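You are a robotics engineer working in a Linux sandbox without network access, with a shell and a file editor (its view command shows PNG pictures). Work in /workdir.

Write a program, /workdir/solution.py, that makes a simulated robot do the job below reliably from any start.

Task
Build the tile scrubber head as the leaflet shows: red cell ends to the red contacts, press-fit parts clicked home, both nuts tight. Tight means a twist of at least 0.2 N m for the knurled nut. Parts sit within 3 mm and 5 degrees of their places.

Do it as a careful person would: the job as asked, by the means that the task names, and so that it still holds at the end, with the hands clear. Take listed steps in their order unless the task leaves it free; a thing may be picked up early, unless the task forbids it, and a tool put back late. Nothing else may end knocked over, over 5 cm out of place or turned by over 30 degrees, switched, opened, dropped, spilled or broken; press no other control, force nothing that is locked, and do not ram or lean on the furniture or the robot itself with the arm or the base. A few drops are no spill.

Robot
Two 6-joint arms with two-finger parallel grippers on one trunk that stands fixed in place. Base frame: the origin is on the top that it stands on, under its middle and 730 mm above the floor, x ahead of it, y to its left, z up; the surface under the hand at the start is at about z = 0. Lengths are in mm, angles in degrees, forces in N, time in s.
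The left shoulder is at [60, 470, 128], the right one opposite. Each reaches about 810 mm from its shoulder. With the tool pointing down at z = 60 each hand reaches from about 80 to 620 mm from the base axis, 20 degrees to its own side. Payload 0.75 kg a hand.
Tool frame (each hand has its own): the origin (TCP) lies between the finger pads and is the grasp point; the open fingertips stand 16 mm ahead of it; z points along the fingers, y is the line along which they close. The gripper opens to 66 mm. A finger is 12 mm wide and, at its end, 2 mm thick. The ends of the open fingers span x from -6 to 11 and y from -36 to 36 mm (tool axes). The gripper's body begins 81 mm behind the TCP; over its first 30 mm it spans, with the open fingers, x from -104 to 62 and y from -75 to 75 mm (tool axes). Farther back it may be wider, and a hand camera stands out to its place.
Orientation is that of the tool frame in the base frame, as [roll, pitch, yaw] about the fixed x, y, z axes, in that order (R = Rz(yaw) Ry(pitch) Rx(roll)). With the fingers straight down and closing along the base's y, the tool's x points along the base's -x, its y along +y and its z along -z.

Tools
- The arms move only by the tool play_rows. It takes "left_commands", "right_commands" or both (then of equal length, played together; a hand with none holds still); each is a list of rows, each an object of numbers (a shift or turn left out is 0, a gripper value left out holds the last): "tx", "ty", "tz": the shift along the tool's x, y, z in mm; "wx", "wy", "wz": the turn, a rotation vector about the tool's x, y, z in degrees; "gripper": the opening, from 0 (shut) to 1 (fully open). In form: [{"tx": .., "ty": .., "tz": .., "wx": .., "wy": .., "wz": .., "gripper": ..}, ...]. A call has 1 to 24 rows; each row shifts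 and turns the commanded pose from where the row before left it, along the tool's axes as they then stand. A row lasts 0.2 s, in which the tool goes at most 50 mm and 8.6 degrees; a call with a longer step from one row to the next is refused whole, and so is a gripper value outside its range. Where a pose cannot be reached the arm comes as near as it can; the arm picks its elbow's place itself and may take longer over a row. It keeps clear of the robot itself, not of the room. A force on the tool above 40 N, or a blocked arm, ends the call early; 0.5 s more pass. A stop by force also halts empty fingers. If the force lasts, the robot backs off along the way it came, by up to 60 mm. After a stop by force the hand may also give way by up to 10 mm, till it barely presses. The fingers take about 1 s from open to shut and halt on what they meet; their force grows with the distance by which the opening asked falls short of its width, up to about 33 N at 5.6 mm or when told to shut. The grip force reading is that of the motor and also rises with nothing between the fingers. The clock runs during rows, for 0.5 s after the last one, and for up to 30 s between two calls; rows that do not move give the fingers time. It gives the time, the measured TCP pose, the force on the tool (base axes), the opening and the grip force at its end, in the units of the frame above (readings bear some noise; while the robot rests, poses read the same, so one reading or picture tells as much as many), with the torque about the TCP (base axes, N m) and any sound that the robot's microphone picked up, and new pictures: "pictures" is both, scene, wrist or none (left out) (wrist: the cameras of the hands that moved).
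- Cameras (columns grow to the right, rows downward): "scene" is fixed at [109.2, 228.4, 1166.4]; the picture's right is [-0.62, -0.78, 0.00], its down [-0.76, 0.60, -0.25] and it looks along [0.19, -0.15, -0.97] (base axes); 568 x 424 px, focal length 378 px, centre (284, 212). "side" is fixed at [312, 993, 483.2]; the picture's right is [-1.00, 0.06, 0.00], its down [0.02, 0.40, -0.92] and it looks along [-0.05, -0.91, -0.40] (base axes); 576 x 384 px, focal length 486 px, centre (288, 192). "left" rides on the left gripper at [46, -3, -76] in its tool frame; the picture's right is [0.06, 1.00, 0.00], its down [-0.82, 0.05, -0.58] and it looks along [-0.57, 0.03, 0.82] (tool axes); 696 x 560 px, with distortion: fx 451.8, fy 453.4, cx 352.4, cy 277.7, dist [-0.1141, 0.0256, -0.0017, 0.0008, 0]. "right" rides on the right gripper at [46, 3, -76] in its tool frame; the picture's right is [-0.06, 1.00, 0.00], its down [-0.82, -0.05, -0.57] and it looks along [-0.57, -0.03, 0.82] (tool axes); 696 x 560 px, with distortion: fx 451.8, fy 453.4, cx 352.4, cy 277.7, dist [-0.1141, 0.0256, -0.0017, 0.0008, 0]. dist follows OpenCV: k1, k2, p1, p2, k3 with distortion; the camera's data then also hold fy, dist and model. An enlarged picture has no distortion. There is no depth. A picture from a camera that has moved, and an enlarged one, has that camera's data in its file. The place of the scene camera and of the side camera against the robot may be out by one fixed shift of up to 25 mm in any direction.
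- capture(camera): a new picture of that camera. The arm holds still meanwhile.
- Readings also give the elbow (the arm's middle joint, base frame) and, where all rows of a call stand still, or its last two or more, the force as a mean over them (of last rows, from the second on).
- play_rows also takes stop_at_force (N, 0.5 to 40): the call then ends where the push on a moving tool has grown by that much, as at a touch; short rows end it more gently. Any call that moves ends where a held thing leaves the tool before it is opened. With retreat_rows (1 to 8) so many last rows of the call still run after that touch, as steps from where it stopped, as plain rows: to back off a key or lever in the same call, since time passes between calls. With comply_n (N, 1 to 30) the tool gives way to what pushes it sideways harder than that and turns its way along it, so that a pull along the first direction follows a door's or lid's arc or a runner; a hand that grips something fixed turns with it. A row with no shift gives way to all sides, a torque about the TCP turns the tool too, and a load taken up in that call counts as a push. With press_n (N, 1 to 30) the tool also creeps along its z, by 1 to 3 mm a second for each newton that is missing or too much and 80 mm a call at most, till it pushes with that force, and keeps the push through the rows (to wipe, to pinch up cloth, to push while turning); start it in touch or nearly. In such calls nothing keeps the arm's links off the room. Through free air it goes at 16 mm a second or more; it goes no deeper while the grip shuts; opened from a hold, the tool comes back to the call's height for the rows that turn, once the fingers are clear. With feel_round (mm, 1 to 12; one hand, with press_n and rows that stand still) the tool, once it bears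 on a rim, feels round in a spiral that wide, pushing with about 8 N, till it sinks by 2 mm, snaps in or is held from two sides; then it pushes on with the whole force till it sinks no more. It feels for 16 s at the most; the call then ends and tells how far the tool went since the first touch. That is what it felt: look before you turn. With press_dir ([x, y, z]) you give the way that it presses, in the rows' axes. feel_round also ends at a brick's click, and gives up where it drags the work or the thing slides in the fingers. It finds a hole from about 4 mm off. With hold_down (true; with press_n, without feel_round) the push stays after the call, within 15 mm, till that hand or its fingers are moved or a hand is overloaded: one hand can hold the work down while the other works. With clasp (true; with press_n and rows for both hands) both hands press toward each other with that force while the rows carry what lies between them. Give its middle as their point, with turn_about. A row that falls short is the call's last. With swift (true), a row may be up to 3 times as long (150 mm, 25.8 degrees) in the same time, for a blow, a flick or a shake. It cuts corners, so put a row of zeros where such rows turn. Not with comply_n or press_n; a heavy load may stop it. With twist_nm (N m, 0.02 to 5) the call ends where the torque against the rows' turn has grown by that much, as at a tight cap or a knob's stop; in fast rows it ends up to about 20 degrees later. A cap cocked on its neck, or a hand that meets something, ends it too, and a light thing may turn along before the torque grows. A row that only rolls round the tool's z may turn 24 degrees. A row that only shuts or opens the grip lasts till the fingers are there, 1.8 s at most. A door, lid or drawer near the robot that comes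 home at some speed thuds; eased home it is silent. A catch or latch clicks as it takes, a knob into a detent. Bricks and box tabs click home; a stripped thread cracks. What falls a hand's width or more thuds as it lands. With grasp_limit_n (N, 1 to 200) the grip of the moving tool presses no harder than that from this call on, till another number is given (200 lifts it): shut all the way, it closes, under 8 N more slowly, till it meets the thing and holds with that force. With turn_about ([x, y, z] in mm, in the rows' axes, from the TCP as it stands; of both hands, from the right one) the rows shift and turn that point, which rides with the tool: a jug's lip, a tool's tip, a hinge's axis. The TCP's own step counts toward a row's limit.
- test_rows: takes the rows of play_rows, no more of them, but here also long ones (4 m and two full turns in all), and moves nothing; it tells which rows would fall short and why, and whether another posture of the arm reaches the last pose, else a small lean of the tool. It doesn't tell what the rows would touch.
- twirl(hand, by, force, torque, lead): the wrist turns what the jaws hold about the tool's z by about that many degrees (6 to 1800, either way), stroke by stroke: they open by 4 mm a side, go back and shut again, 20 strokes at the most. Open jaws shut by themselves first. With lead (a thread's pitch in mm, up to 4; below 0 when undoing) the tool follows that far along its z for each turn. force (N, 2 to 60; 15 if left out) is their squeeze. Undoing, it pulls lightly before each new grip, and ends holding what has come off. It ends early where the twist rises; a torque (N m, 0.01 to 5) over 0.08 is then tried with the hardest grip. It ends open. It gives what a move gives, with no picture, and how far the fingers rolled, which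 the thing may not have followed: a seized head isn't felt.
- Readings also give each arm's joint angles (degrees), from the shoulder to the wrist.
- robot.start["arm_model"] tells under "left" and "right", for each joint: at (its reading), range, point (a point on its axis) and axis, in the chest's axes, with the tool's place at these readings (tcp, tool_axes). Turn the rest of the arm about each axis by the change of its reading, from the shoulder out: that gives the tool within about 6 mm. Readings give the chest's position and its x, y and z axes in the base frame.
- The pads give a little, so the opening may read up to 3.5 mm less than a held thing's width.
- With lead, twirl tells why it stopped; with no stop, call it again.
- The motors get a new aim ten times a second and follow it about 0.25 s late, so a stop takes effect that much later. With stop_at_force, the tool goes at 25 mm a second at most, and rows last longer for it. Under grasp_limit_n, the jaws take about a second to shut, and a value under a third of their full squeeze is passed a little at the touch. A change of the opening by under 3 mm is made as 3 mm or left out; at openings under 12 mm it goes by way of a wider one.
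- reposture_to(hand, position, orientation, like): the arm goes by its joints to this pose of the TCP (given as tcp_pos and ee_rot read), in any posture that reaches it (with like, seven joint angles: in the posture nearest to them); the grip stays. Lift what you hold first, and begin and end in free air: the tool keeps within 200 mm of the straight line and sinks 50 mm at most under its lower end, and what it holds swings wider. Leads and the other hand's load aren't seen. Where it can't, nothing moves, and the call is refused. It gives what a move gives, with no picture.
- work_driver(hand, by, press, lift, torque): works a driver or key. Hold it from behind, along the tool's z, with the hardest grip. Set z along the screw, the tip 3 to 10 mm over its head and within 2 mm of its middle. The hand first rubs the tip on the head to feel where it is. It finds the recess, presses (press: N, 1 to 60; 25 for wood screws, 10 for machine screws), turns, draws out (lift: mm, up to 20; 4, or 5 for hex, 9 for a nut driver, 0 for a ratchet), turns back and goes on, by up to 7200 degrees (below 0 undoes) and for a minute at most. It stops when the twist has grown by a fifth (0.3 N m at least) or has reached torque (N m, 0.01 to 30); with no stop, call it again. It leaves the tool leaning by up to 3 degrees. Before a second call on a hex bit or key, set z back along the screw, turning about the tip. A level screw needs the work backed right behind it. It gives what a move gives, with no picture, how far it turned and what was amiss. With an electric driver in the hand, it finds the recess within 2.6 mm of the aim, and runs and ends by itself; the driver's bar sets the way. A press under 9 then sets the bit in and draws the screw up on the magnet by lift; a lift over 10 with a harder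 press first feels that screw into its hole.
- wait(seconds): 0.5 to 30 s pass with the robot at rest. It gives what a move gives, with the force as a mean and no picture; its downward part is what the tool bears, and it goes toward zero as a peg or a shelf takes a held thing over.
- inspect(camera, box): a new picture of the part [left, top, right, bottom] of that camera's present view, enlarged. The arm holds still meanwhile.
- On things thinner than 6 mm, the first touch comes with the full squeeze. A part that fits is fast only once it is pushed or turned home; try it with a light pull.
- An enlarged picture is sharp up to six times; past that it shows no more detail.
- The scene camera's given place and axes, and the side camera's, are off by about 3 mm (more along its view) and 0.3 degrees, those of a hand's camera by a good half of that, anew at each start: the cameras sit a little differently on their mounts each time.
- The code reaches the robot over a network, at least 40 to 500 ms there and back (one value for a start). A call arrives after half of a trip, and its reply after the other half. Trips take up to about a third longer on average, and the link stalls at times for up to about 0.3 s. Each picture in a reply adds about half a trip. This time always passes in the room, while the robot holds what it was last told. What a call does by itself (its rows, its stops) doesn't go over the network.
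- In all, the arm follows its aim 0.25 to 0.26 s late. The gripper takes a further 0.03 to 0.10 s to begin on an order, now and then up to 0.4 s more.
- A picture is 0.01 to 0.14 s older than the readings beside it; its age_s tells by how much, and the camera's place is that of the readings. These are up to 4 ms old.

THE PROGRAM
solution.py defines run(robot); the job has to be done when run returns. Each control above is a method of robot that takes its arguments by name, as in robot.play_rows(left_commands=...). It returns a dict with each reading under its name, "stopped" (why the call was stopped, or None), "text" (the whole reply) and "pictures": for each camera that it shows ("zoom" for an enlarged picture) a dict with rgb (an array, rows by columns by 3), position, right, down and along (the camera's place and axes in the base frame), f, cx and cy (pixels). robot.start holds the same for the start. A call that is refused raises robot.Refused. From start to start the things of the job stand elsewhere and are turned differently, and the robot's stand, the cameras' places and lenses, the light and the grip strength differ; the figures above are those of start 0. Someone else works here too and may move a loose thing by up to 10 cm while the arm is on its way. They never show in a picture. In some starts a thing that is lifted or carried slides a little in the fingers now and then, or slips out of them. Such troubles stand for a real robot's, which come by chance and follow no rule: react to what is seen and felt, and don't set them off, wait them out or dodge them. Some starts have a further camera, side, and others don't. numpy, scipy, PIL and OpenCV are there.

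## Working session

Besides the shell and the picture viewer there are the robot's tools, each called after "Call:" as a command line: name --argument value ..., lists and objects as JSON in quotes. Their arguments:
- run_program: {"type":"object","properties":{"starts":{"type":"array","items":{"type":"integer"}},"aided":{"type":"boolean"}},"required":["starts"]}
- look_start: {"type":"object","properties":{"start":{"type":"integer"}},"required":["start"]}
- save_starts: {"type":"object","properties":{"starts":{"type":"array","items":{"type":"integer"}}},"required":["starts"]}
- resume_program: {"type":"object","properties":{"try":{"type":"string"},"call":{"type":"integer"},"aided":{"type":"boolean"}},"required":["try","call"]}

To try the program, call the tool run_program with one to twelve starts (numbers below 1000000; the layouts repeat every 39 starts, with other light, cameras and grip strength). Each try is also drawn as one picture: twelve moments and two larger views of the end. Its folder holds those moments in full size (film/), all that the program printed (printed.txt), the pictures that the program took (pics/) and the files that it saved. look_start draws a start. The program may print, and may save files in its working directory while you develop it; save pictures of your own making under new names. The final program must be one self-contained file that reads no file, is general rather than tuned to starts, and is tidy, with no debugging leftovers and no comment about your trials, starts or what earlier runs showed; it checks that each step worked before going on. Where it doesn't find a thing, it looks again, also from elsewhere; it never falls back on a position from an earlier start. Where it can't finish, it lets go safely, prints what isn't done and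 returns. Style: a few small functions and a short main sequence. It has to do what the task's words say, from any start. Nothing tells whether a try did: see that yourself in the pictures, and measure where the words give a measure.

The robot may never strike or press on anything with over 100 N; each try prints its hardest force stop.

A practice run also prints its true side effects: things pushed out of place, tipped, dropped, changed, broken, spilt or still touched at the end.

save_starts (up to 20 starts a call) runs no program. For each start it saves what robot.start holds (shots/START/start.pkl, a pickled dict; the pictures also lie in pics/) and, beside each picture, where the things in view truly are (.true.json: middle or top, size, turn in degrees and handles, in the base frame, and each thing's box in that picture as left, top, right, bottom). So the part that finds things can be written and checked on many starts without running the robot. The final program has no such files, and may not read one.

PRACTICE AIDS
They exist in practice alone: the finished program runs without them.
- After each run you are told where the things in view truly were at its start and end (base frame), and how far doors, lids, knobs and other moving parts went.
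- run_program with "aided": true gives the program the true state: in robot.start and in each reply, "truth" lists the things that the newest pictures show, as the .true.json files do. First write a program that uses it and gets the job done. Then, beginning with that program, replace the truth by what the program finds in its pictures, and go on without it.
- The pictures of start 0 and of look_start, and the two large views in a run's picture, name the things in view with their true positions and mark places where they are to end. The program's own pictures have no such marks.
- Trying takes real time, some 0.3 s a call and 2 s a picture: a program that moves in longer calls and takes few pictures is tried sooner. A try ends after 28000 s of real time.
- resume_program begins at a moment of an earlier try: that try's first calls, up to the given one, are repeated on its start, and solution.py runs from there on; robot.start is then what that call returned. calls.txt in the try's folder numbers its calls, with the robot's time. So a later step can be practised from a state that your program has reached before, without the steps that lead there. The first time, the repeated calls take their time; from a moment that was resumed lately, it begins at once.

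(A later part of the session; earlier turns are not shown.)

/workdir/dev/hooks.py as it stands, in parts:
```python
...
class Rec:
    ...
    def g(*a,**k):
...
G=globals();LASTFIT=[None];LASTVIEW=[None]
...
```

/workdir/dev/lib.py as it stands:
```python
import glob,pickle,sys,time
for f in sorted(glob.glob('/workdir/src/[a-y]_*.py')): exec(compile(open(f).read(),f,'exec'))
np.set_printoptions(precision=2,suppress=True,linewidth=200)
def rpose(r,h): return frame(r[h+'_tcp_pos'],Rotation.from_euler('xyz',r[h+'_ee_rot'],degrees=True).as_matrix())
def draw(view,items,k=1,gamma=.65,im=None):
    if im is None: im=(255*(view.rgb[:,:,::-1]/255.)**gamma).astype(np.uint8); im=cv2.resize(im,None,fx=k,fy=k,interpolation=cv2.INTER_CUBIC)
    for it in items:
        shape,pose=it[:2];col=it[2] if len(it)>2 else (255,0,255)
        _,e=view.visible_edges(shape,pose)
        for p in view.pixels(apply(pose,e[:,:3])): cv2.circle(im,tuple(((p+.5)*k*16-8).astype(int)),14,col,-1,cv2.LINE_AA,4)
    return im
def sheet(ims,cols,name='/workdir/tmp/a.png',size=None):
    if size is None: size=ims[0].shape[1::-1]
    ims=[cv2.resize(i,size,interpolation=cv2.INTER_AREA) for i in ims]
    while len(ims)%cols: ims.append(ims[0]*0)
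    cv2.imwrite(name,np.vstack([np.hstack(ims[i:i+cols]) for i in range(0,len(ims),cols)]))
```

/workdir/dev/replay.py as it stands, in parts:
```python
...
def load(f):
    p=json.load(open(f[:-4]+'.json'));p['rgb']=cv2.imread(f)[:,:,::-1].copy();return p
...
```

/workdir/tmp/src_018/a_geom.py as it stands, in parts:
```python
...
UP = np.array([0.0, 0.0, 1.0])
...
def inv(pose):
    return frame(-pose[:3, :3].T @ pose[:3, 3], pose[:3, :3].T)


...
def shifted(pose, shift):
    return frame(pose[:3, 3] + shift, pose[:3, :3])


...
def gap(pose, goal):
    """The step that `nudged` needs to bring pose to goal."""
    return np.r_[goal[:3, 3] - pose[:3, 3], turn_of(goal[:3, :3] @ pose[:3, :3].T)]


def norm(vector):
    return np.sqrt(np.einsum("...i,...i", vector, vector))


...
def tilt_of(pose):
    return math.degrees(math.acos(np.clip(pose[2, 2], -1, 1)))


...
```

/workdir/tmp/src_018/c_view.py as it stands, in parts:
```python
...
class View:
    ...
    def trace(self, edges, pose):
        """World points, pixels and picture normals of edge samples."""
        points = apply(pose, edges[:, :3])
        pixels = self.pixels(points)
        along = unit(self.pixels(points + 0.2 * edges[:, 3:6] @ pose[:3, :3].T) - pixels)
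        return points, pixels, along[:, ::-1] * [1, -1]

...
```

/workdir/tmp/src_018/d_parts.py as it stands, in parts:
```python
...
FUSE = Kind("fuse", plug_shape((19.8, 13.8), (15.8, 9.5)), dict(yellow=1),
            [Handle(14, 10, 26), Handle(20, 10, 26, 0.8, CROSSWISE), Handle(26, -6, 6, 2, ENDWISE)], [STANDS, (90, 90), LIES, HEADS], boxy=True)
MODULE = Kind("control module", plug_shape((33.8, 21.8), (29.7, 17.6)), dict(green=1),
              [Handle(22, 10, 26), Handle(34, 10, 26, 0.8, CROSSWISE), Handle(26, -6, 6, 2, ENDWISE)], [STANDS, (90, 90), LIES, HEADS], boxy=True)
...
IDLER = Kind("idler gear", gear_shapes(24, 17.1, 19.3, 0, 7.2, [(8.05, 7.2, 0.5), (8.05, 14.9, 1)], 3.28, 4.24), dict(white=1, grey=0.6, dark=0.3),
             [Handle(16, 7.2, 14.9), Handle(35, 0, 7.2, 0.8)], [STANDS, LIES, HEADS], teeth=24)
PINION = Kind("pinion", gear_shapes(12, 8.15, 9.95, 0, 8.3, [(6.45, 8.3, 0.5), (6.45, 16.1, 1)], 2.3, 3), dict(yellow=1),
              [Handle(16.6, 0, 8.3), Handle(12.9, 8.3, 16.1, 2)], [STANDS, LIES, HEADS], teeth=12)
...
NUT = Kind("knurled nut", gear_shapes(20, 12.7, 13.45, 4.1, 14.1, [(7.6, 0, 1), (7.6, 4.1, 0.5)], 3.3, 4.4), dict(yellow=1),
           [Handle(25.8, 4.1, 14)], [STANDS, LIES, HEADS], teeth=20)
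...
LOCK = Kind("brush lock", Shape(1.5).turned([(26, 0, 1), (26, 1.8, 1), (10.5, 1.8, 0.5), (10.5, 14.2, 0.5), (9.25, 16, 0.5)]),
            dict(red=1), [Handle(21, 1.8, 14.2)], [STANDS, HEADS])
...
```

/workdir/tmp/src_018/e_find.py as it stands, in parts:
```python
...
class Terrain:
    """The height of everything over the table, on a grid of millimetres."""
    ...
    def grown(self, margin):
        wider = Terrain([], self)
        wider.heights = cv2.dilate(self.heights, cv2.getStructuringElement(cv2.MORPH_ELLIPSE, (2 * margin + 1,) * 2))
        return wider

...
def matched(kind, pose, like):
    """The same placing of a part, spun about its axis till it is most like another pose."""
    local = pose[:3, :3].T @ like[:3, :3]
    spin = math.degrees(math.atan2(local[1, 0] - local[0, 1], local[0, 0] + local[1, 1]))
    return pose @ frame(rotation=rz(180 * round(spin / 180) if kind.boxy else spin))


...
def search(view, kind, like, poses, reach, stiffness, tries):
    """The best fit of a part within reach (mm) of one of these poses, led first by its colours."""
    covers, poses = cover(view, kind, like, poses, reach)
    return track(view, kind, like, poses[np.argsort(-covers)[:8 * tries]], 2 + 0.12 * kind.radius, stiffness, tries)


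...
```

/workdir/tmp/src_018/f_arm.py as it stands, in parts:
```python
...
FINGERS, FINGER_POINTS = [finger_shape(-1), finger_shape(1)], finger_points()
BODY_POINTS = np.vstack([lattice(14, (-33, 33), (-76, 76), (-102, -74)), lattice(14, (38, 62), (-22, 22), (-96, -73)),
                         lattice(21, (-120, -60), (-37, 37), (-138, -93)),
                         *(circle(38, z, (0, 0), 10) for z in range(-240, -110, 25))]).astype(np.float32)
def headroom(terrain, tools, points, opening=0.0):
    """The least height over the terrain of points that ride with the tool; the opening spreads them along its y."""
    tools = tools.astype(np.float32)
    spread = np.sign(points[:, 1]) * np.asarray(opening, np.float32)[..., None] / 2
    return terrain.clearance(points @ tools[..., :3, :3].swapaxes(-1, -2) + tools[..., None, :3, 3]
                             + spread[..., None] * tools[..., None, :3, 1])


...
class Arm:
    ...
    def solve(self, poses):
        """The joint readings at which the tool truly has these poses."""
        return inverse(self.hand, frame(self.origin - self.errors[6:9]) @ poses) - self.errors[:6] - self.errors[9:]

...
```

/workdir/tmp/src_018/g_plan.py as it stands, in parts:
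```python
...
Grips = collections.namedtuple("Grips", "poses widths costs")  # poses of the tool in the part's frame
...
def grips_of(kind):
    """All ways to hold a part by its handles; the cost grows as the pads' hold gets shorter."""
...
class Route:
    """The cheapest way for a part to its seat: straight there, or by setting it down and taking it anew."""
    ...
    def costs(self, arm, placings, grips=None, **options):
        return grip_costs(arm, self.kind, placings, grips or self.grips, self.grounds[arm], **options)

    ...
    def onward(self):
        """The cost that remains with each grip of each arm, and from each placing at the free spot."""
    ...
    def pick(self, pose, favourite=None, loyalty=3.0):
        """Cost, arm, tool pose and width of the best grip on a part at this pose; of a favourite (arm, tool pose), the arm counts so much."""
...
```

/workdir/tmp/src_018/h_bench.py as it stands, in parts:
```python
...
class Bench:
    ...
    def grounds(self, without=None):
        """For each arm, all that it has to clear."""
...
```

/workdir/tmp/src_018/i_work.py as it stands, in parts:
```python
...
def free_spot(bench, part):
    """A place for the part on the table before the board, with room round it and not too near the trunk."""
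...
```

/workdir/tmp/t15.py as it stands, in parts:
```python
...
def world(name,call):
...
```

```bash
cd /workdir; sed -n '/PART 0/,/PART 1 /p' runs/018_start25/trace.txt | grep -E "sight.* T |grip|place|SETBACK|PART" | cut -c1-170 | head -60; echo;  sed -n '/PART 0/,/PART 1 /p' runs/018_start30/trace.txt | grep -E "sight|grip|place|SETBACK|PART|fingers 0" | cut -c1-170 | head -70
```

```text
  25   77.0 PART 0 fuse cpu 34
  26   80.7   sight fuse True T m1.29 s0.72 tilt 84 [ 139.3 -116.7   10.6] moved [-0.4  2.9  3.7] turned -6 arm [0. 0. 0. 0. 0. 0.]
  26   80.7  grip right w20 tooltilt 3 q [ 39.  48.  49.   4.  85. -88.]
  32   91.6  place STAGE tilt 90 tooltilt 5 q [ 74.  22. 101.  11.  58.  76.]
  38  112.3   sight fuse True T m1.48 s0.66 tilt 90 [-213.3  -58.8  -10.1] moved [-1.3  1.2  0. ] turned 0 arm [ 0.2 -0.  -0.5 -0.  -0.1 -0. ]
  38  112.3  grip right w20 tooltilt 0 q [ 77.  22. 101.   5.  58.  82.]
  46  131.3  place STAGE tilt 90 tooltilt 3 q [ 79.  22. 101.   1.  58.  85.]
  51  146.4   sight fuse True T m1.54 s0.66 tilt 90 [-212.7  -58.8  -10.1] moved [-0.7  1.2  0. ] turned 0 arm [ 0.1 -0.1 -0.3 -0.  -0.  -0. ]
  51  146.4  grip right w20 tooltilt 0 q [ 77.  22. 100.   5.  58.  80.]
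  58  163.2  place STAGE tilt 90 tooltilt 3 q [ 79.  22. 101.   1.  58.  85.]
  63  178.3   sight fuse True T m1.54 s0.65 tilt 90 [-213.   -58.7  -10.1] moved [-1.   1.3  0. ] turned -0 arm [-0.  -0.1 -0.4 -0.1 -0.  -0. ]
  63  178.3  grip right w20 tooltilt 0 q [ 77.  22. 100.   5.  58.  81.]
  70  195.4  place STAGE tilt 90 tooltilt 2 q [ 78.  22. 101.   2.  58.  84.]
  75  210.5   sight fuse True T m1.53 s0.65 tilt 90 [-215.   -59.4  -10.1] moved [-3.   0.6  0. ] turned -0 arm [-0.   0.1  0.1  0.1  0.   0. ]
  75  210.5  grip right w20 tooltilt 0 q [ 78.  22. 101.   5.  58.  81.]
  81  225.7  place STAGE tilt 90 tooltilt 3 q [ 78.  22. 101.   1.  57.  84.]
  84  232.5 SETBACK in bring the part could not be turned the right way up
 102  247.5 PART 0 fuse cpu 71
 103  280.1   sight fuse True T m1.49 s0.67 tilt 90 [-210.9  -58.   -10. ] moved [0.6 1.4 0.1] turned 0 arm [-0.3  1.  -2.8  0.2 -0.1  0. ]
 103  280.1  grip left w20 tooltilt 45 q [  65.   56.   51.   43.   93. -119.]
 109  291.0  place SEAT tooltilt 45 q [ 65.  23. 100. -54.  50. -79.]
 116  307.2 PART 1 control module cpu 74

  24   77.8 PART 0 fuse cpu 30
  25   83.1   sight fuse True T m1.34 s0.63 tilt 90 [132.5   6.6   7. ] moved [-2.2  1.5  0.1] turned -0 arm [-0.4 -0.3 -2.3 -0.1  0.2 -0. ]
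  27   95.0   sight fuse True T m1.64 s0.61 tilt 90 [133.3   4.4   6.9] moved [ 0.8 -2.2 -0.1] turned 0 arm [-0.2  0.2 -0.9  0.1  0.1  0. ]
  27   95.0  grip left w20 tooltilt 25 q [  47.   53.   46.   -8.   59. -116.]
  28   99.3   sight fuse True  m1.61 s0.64 tilt 84 [133.    4.    6.2] moved [-0.3 -0.3 -0.7] turned -6 arm [0. 0. 0. 0. 0. 0.]
  31  102.8   fingers 0 -> 19.8 tip [133.5   1.4   9.6]
  32  105.3 SETBACK in place there is no way to set the part down as it is held
  36  115.6 PART 0 fuse cpu 36
  36  115.6 SETBACK in place there is no way to set the part down as it is held
  56  142.3 PART 0 fuse cpu 62
  58  181.0   sight fuse True T m1.72 s0.73 tilt 79 [148.4  10.7   6.5] moved [-1.9 -0.3 -0.4] turned -11 arm [0. 0. 0. 0. 0. 0.]
  58  181.0  grip left w20 tooltilt 22 q [  45.   56.   38.   -4.   66. -109.]
  60  193.8   sight fuse True  m1.62 s0.64 tilt 84 [149.5   8.4   4.4] moved [ 1.1 -2.3 -2.1] turned 5 arm [0. 0. 0. 0. 0. 0.]
  66  202.8   fingers 0 -> 0.0 tip [139.7  -1.9  20.6]
  66  202.8 SETBACK in pick the fingers missed the part
  81  215.4 PART 0 fuse cpu 90
  84  255.3   sight fuse True T m1.64 s0.73 tilt 92 [150.7   8.7  13.9] moved [-1.5  0.5  7. ] turned 2 arm [0. 0. 0. 0. 0. 0.]
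  88  276.6   sight fuse True T m1.92 s0.70 tilt 90 [151.3  12.8   6.8] moved [ 0.6  4.1 -7.1] turned -1 arm [ 0.1  0.3  1.5  0.  -0.1  0. ]
  88  276.6 SETBACK in approach no hand can take the part where it lies
 104  292.7 PART 0 fuse cpu 120
 105  324.2   sight fuse True T m1.65 s0.65 tilt 90 [150.3  10.9   7. ] moved [-1.9  2.8  0.1] turned -0 arm [-0.  -0.  -1.3 -0.   0.   0. ]
 108  342.4   sight fuse True T m1.64 s0.73 tilt 90 [149.3   9.3   7. ] moved [-1.  -1.5  0. ] turned 0 arm [-0.7  0.5 -4.4  0.3  0.3 -0. ]
 108  342.4  grip left w26 tooltilt 22 q [ 40.  56.  38.   8.  65. 152.]
 109  347.1   sight fuse True  m1.61 s0.68 tilt 85 [149.4   8.2   6.5] moved [ 0.1 -1.2 -0.5] turned -5 arm [0. 0. 0. 0. 0. 0.]
 115  356.6   fingers 0 -> 25.1 tip [147.7  10.2   2.2]
 116  359.1  place STAGE tilt 90 tooltilt 18 q [ 73.  53.  48.  14.  67. 124.]
 122  382.1   sight fuse True T m1.77 s0.79 tilt 78 [-212.4 -153.1   -7.6] moved [-0.4 -3.1  2.5] turned -12 arm [0. 0. 0. 0. 0. 0.]
 122  382.1  grip right w20 tooltilt 26 q [ 82.  20. 109. -20.  69. -56.]
 123  385.5   sight fuse True  m1.25 s0.80 tilt 83 [-212.  -152.9  -10.6] moved [ 0.3  0.2 -3. ] turned 5 arm [0. 0. 0. 0. 0. 0.]
 129  395.1   fingers 0 -> 19.0 tip [-215.2 -146.4  -11.7]
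 130  397.6  place STAGE tilt 0 tooltilt 57 q [ 98.  21. 125. -61.  70. 143.]
 136  419.6   sight fuse True T m1.57 s0.83 tilt 0 [-214.1 -146.7   -3.9] moved [-2.1  3.3  0.1] turned 0 arm [-0.2  0.3 -1.6  0.1  0.   0. ]
 136  419.6  grip right w14 tooltilt 38 q [ 74.  34.  85.  -6.  98. -14.]
 137  422.8   sight fuse True  m1.48 s0.82 tilt 0 [-214.  -147.7   -4.1] moved [ 0.  -1.1 -0.3] turned 0 arm [ 0.  -0.2  1.1 -0.1 -0.   0. ]
 141  428.3   fingers 0 -> 12.8 tip [-215.1 -150.2    3.4]
 142  430.7  place SEAT tooltilt 38 q [ 47.  50.  47.  32.  57. 124.]
 152  451.6 SETBACK in let_go stopped in row 2 (right hand): the force on the tool passed its limit at 40 N (the reading
 168  470.2 PART 0 fuse cpu 152
 168  470.2 PART 1 control module cpu 152
```

```bash
cd /workdir; cat > tmp/t18.py <<'E'
exec(open('/workdir/tmp/t15.py').read())
R,e,b,part=world('018:25',51);seat=b.seats[0]
R0,e0,b0,p0=world('018:25',26)
route=Route(seat,b.grounds(part),free_spot(b0,p0));print(route.spot,part.middle)
print(route.onward[1].reshape(-1).round())
cost,arm,tool,w=route.pick(part.pose);print(cost,arm.hand,w,180-tilt_of(tool))
def table(arm,hold,slack):
    grip=Grips(inv(hold)[None],np.array([w]),None)
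    return np.concatenate([route.costs(arm,p,grip,slack=slack)[0][:,0] for p in route.stages])
hold=inv(tool)@part.pose
print('plan',(table(arm,hold,0)+route.onward[1]).round())
h=[x for x in R.events if x['tag']=='hold' and x['call']==58][0];real=inv(h['tool'])@h['items'][0][1];print(gap(hold,matched(FUSE,real,hold)))
print('real',(table(arm,real,2.5)+route.onward[1]).round())
i=(table(arm,hold,0)+route.onward[1]).argmin();P=np.vstack(route.stages)[i]
for s in FUSE.spins:
  for H in (hold,real):
    T=P@s@inv(H);print(i,arm.solve(T).round(),T[2,:3])
E
python3 tmp/t18.py; grep -n "range" start0/*.json 2>/dev/null | head -2; python3 -c "
import pickle;r=pickle.load(open('/workdir/shots/0/start.pkl','rb'));m=r['arm_model']['right'];print([j['range'] for j in (m['joints'] if 'joints' in m else m)])"
```

```text
[-212.  -60.  -17.] [-212.7   -58.83  -10.09]
[ 7.  7.  7.  8.  8.  8. 27. 36. 36. 36. 38. 38. 38. 36. 37. 37. 28. 36. 27. 34. 28. 34. 36. 37. 37. 34. 35. 35. 34. 34. inf inf inf inf inf inf]
29.1597047645582 right 20 0.022181325240580918
plan [inf inf inf inf inf inf 27. 36. 36. 36. 42. inf inf 36. inf inf 28. 36. inf inf inf inf inf inf inf inf inf inf inf inf inf inf inf inf inf inf]
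[ 0.7  -0.13 -0.1  -0.72  3.05 -0.27]
real [inf inf inf inf inf inf 27. 36. 36. 36. 42. inf inf 36. inf inf 28. 36. inf inf inf inf inf inf inf inf inf inf inf inf inf inf inf inf inf inf]
6 [ 77.  22. 101.   5.  58.  81.] [-0. -0. -1.]
6 [ 79.  22. 101.   1.  58.  85.] [-0.05 -0.01 -1.  ]
6 [ 77.  90.  67. 185. 158. -77.] [0. 0. 1.]
6 [  78.   90.   68. -168.  157.  -71.] [0.05 0.01 1.  ]Traceback (most recent call last):
  File "<string>", line 2, in <module>
    import pickle;r=pickle.load(open('/workdir/shots/0/start.pkl','rb'));m=r['arm_model']['right'];print([j['range'] for j in (m['joints'] if 'joints' in m else m)])
                                                                                                          ~^^^^^^^^^
TypeError: string indices must be integers, not 'str'
```

```bash
cd /workdir; awk '$1>=46 && $1<=58' runs/018_start25/trace.txt | cut -c1-170; cat >> tmp/t18.py <<'E'
P=np.vstack(route.stages)[6]
for name,pose in (('stage',P),('spun',P@FUSE.spins[1]),('actual',part.pose)):
    c,a,t,w=route.pick(pose);print(name,c,a.hand,w,180-tilt_of(t),a.solve(t).round(),gap(P,matched(FUSE,pose,P)))
    a=b.arms[0];(cs,),(sp,)=route.costs(a,pose[None]);tot=cs+route.grips.costs+route.final[a];print('  left',np.sort(tot)[:4],np.isfinite(cs).sum(),np.isfinite(route.final[a]).sum())
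E
python3 tmp/t18.py | tail -6
```

```text
  46  131.3   let go None w18.8
  46  131.3   hold s0.59 e34 slid [-0.6 -0.1 -0.5  0.   2.9 -0.1] at [-223.8  -61.5   12.3] ax [57.2 -1.2] F [-1.2 -2.1 -9.3] w18.8
  46  131.3   flipped e18 
  46  131.3  place STAGE tilt 90 tooltilt 3 q [ 79.  22. 101.   1.  58.  85.]
  47  133.4   hold s0.57 e38 slid [-0.3  0.  -0.5 -0.2  3.2  0.1] at [-224.8  -58.9    2.1] ax [57.2 -0.4] F [0.3 2.1 5.6] w18.8
  49  138.3   let go 33 w32.8
  51  146.4   sight fuse True T m1.54 s0.66 tilt 90 [-212.7  -58.8  -10.1] moved [-0.7  1.2  0. ] turned 0 arm [ 0.1 -0.1 -0.3 -0.  -0.  -0. ]
  51  146.4  grip right w20 tooltilt 0 q [ 77.  22. 100.   5.  58.  80.]
  53  155.5   sight fuse True  m1.42 s0.61 tilt 90 [-211.2  -59.6  -10. ] moved [ 1.5 -0.7  0. ] turned -0 arm [-0.2 -0.5 -0.7 -0.1  0.1 -0. ]
  54  156.7   fingers 30 -> 29.8 tip [-205.8  -58.3   -0.3]
  56  159.8   stroke from [1.8 1.1 1.9] to [ 1.4 -0.2  1. ] [-0.3 -0.  -0. ]
  57  160.8   fingers 0 -> 18.8 tip [-204.7  -60.6  -11.8]
  58  163.2   let go None w18.8
  58  163.2   hold s0.58 e34 slid [-0.6 -0.1 -0.5 -0.1  3.  -0.5] at [-223.6  -62.3   12.1] ax [57.2  0.6] F [-0.2 -0.6 -9.7] w18.8
  58  163.2   flipped e18 
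  58  163.2  place STAGE tilt 90 tooltilt 3 q [ 79.  22. 101.   1.  58.  85.]
stage 20.263313083997097 left 20 45.0 [  66.   56.   50.   42.   94. -119.] [0. 0. 0. 0. 0. 0.]
  left [20.26   inf   inf   inf] 22 117
spun 20.263313083997097 left 20 45.0 [  66.   56.   50.   42.   94. -119.] [0. 0. 0. 0. 0. 0.]
  left [20.26   inf   inf   inf] 22 117
actual 29.1597047645582 right 20 0.022181325240580918 [ 77.  22. 100.   5.  58.  80.] [-0.7   0.93  0.02  0.01  0.02  1.06]
  left [inf inf inf inf] 21 117
```

```bash
cd /workdir; awk '$1>=27 && $1<=36' runs/018_start30/trace.txt | cut -c1-170; python3 dev/ev.py 018:30:27,28,32,58,60,84,88,109,122,123
```

```text
  27   95.0   sight fuse True T m1.64 s0.61 tilt 90 [133.3   4.4   6.9] moved [ 0.8 -2.2 -0.1] turned 0 arm [-0.2  0.2 -0.9  0.1  0.1  0. ]
  27   95.0  grip left w20 tooltilt 25 q [  47.   53.   46.   -8.   59. -116.]
  28   99.3   sight fuse True  m1.61 s0.64 tilt 84 [133.    4.    6.2] moved [-0.3 -0.3 -0.7] turned -6 arm [0. 0. 0. 0. 0. 0.]
  29  100.6   fingers 30 -> 29.7 tip [133.8   5.   14.6]
  31  102.8   fingers 0 -> 19.8 tip [133.5   1.4   9.6]
  32  105.3   let go None w19.8
  32  105.3   hold s0.29 e4 slid [0. 0. 0. 0. 0. 0.] at [144.    7.7  24.2] ax [-51.3 -24.7] F [ 4.  -3.3 -5.9] w19.8
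  32  105.3   flipped e-7 
  32  105.3 SETBACK in place there is no way to set the part down as it is held
  33  108.0   let go None w19.8
  36  115.6 PART 0 fuse cpu 36
  36  115.6 SETBACK in place there is no way to set the part down as it is held
```

View /workdir/tmp/a.png

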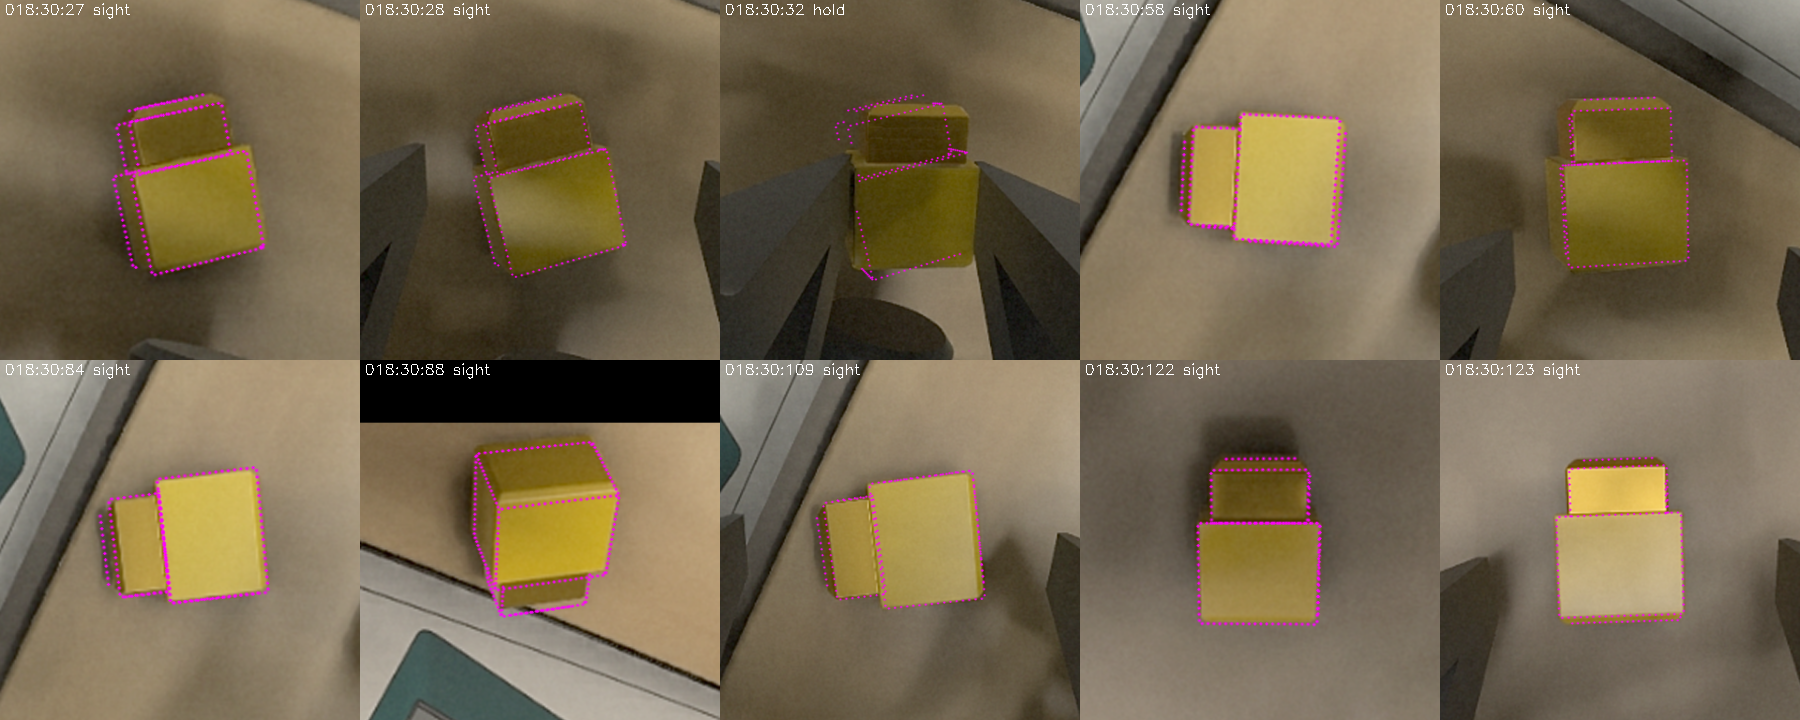

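```bash
cd /workdir; cat >> tmp/t18.py <<'E'
c,a,t,w=route.pick(P);g=inv(P)@t
own=lambda pose:Terrain([(FUSE.rough,pose)]).grown(2)
for pose in (P,matched(FUSE,part.pose,P)):
    T=pose@g;G=route.grounds[a]
    print(a.solve(T).round(),a.solve(shifted(T,30*UP)).round(),headroom(own(pose),T,FINGER_POINTS,w+12),headroom(G.tight,T,FINGER_POINTS,w+10),headroom(G.roomy,T,BODY_POINTS),pose[:3,3])
print(g.round(2))
for k in (FUSE,MODULE,PINION,NUT,IDLER,LOCK): print(k.name,len(grips_of(k).costs))
E
python3 tmp/t18.py | tail -12
```

```text
[  66.   56.   50.   42.   94. -119.] [  66.   54.   49.   43.   96. -117.] 1.6674099 1.6674099 1.3537865 [-225.   -60.   -10.1]
[  66.   55.   52.   43.   92. -119.] [  66.   53.   51.   43.   95. -117.] 1.6742039 1.6743422 -0.18539429 [-225.7   -59.07  -10.08]
[[-0.   -1.   -0.    0.  ]
 [-0.71  0.   -0.71 11.81]
 [ 0.71  0.   -0.71 30.14]
 [ 0.    0.    0.    1.  ]]
fuse 768
control module 768
pinion 202
knurled nut 192
idler gear 202
brush lock 73
```

```bash
cd /workdir; cat > tmp/t19.py <<'E'
import re,glob,numpy as np
for f in sorted(glob.glob('runs/018_start*/trace.txt')):
    part='';seq=[];tamp=False;out=[]
    def flush(end):
        global seq
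        if seq:
            c=np.cumsum([s[1] for s in seq],axis=0);out.append('%s%s n%d lat%.1f z%.1f %s'%(part[:4],'T' if tamp else '',len(seq),np.linalg.norm(c[:,:2],axis=1).max(),c[-1,2],end))
        seq=[]
    snap=False
    for l in open(f):
        if ' PART ' in l: part=l.split()[4];tamp=False;snap=False
        if 'TAMP' in l: tamp=True
        if 'HEARD' in l and 'snap' in l: snap=True
        m=re.search(r'dip 1.0 push (\d+) went \[(.*?)\]',l)
        if m: seq.append((int(m[1]),np.array(m[2].split(),float)))
        if 'let go' in l: flush('+' if snap else '-')
    print(f[14:16],'; '.join(out))
E
python3 tmp/t19.py | cut -c1-330
```

```text
20 fuse n2 lat0.4 z-5.4 +; cont n5 lat1.0 z-5.8 +; motoT n2 lat1.3 z-0.9 +; cell n2 lat0.4 z-5.1 +; cell n3 lat0.9 z-4.9 +; pini n3 lat0.1 z-3.3 +; brus n2 lat1.5 z-6.2 +; brus n3 lat2.3 z-1.3 +
21 fuse n4 lat9.6 z-0.1 -
22 fuse n4 lat0.7 z-6.3 +; cont n5 lat0.9 z-5.8 -; contT n2 lat0.3 z-0.9 +; motoT n3 lat2.2 z-1.4 +; cell n2 lat0.7 z-4.7 +; cell n1 lat0.1 z-3.9 +; pini n4 lat0.1 z-2.2 +; brus n2 lat0.1 z-1.3 +; brus n3 lat1.0 z-1.0 +
23 fuse n3 lat0.3 z-6.8 +; cont n3 lat0.1 z-5.4 +; motoT n3 lat1.1 z-1.1 +; cell n3 lat0.4 z-5.1 +; pini n2 lat0.4 z-3.4 +; brus n3 lat0.6 z-1.6 +; brus n2 lat0.4 z-1.4 +
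24 fuse n3 lat0.7 z-4.1 +; cont n5 lat0.5 z-6.2 +; motoT n3 lat1.1 z-1.2 +; cell n1 lat0.2 z-3.4 +; cell n1 lat0.2 z-2.9 +; pini n3 lat0.6 z-3.4 +; brus n3 lat1.4 z-6.1 +; brus n3 lat3.6 z-1.3 -; brusT n2 lat0.7 z-1.3 +
25 fuse n4 lat0.2 z-7.6 +; cont n4 lat0.3 z-6.3 +; motoT n2 lat0.2 z-1.2 +; cell n1 lat0.1 z-2.2 +; pini n1 lat0.3 z-3.7 +; brus n4 lat1.0 z-1.6 +; brus n2 lat0.6 z-1.7 +
26 fuse n3 lat0.7 z-6.7 +; cont n3 lat0.9 z-3.1 +; motoT n2 lat0.6 z-1.5 +; cell n2 lat0.2 z-4.1 +; cell n2 lat0.2 z-4.0 +; pini n2 lat0.1 z-1.1 +; brus n4 lat0.6 z-1.7 +; brus n4 lat1.3 z-1.6 +
27 fuse n3 lat0.1 z-6.3 +; cont n5 lat1.3 z-1.6 -; contT n4 lat2.1 z-3.5 +; motoT n3 lat1.2 z-1.0 +; cell n2 lat0.4 z-4.8 +; cell n2 lat0.6 z-6.3 +; pini n4 lat0.3 z-1.7 -; piniT n9 lat2.7 z-1.3 +; brus n4 lat0.9 z-1.2 +; brus n4 lat3.2 z-0.8 +
28 fuse n4 lat0.3 z-7.0 +; cont n4 lat0.4 z-5.5 +; motoT n4 lat0.5 z-1.7 +; cell n3 lat0.4 z-5.1 +; cell n2 lat0.2 z-2.5 +
29 fuse n4 lat0.4 z-8.0 +; cont n5 lat0.5 z-4.7 +; motoT n2 lat0.3 z-1.3 +; cell n3 lat0.6 z-5.8 +; cell n2 lat0.3 z-2.8 +; pini n2 lat0.2 z-3.3 +; brus n4 lat0.5 z-1.8 +; brus n2 lat1.2 z-1.4 +
30 fuse n4 lat1.9 z-6.2 +; cont n3 lat0.8 z-3.3 +; motoT n3 lat1.6 z-1.2 +; cell n2 lat0.1 z-5.0 +; cell n1 lat0.6 z-4.3 +; pini n2 lat0.4 z-2.7 +; brus n3 lat1.1 z-6.4 +; brus n3 lat2.3 z-0.8 +
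31 fuse n5 lat0.9 z-6.6 +; cont n4 lat0.8 z-6.2 +; motoT n3 lat2.2 z-0.7 +; cell n2 lat0.4 z-6.0 +; pini n2 lat0.4 z-2.4 +; brus n4 lat0.4 z-0.6 +; brus n3 lat3.0 z-1.8 +
```

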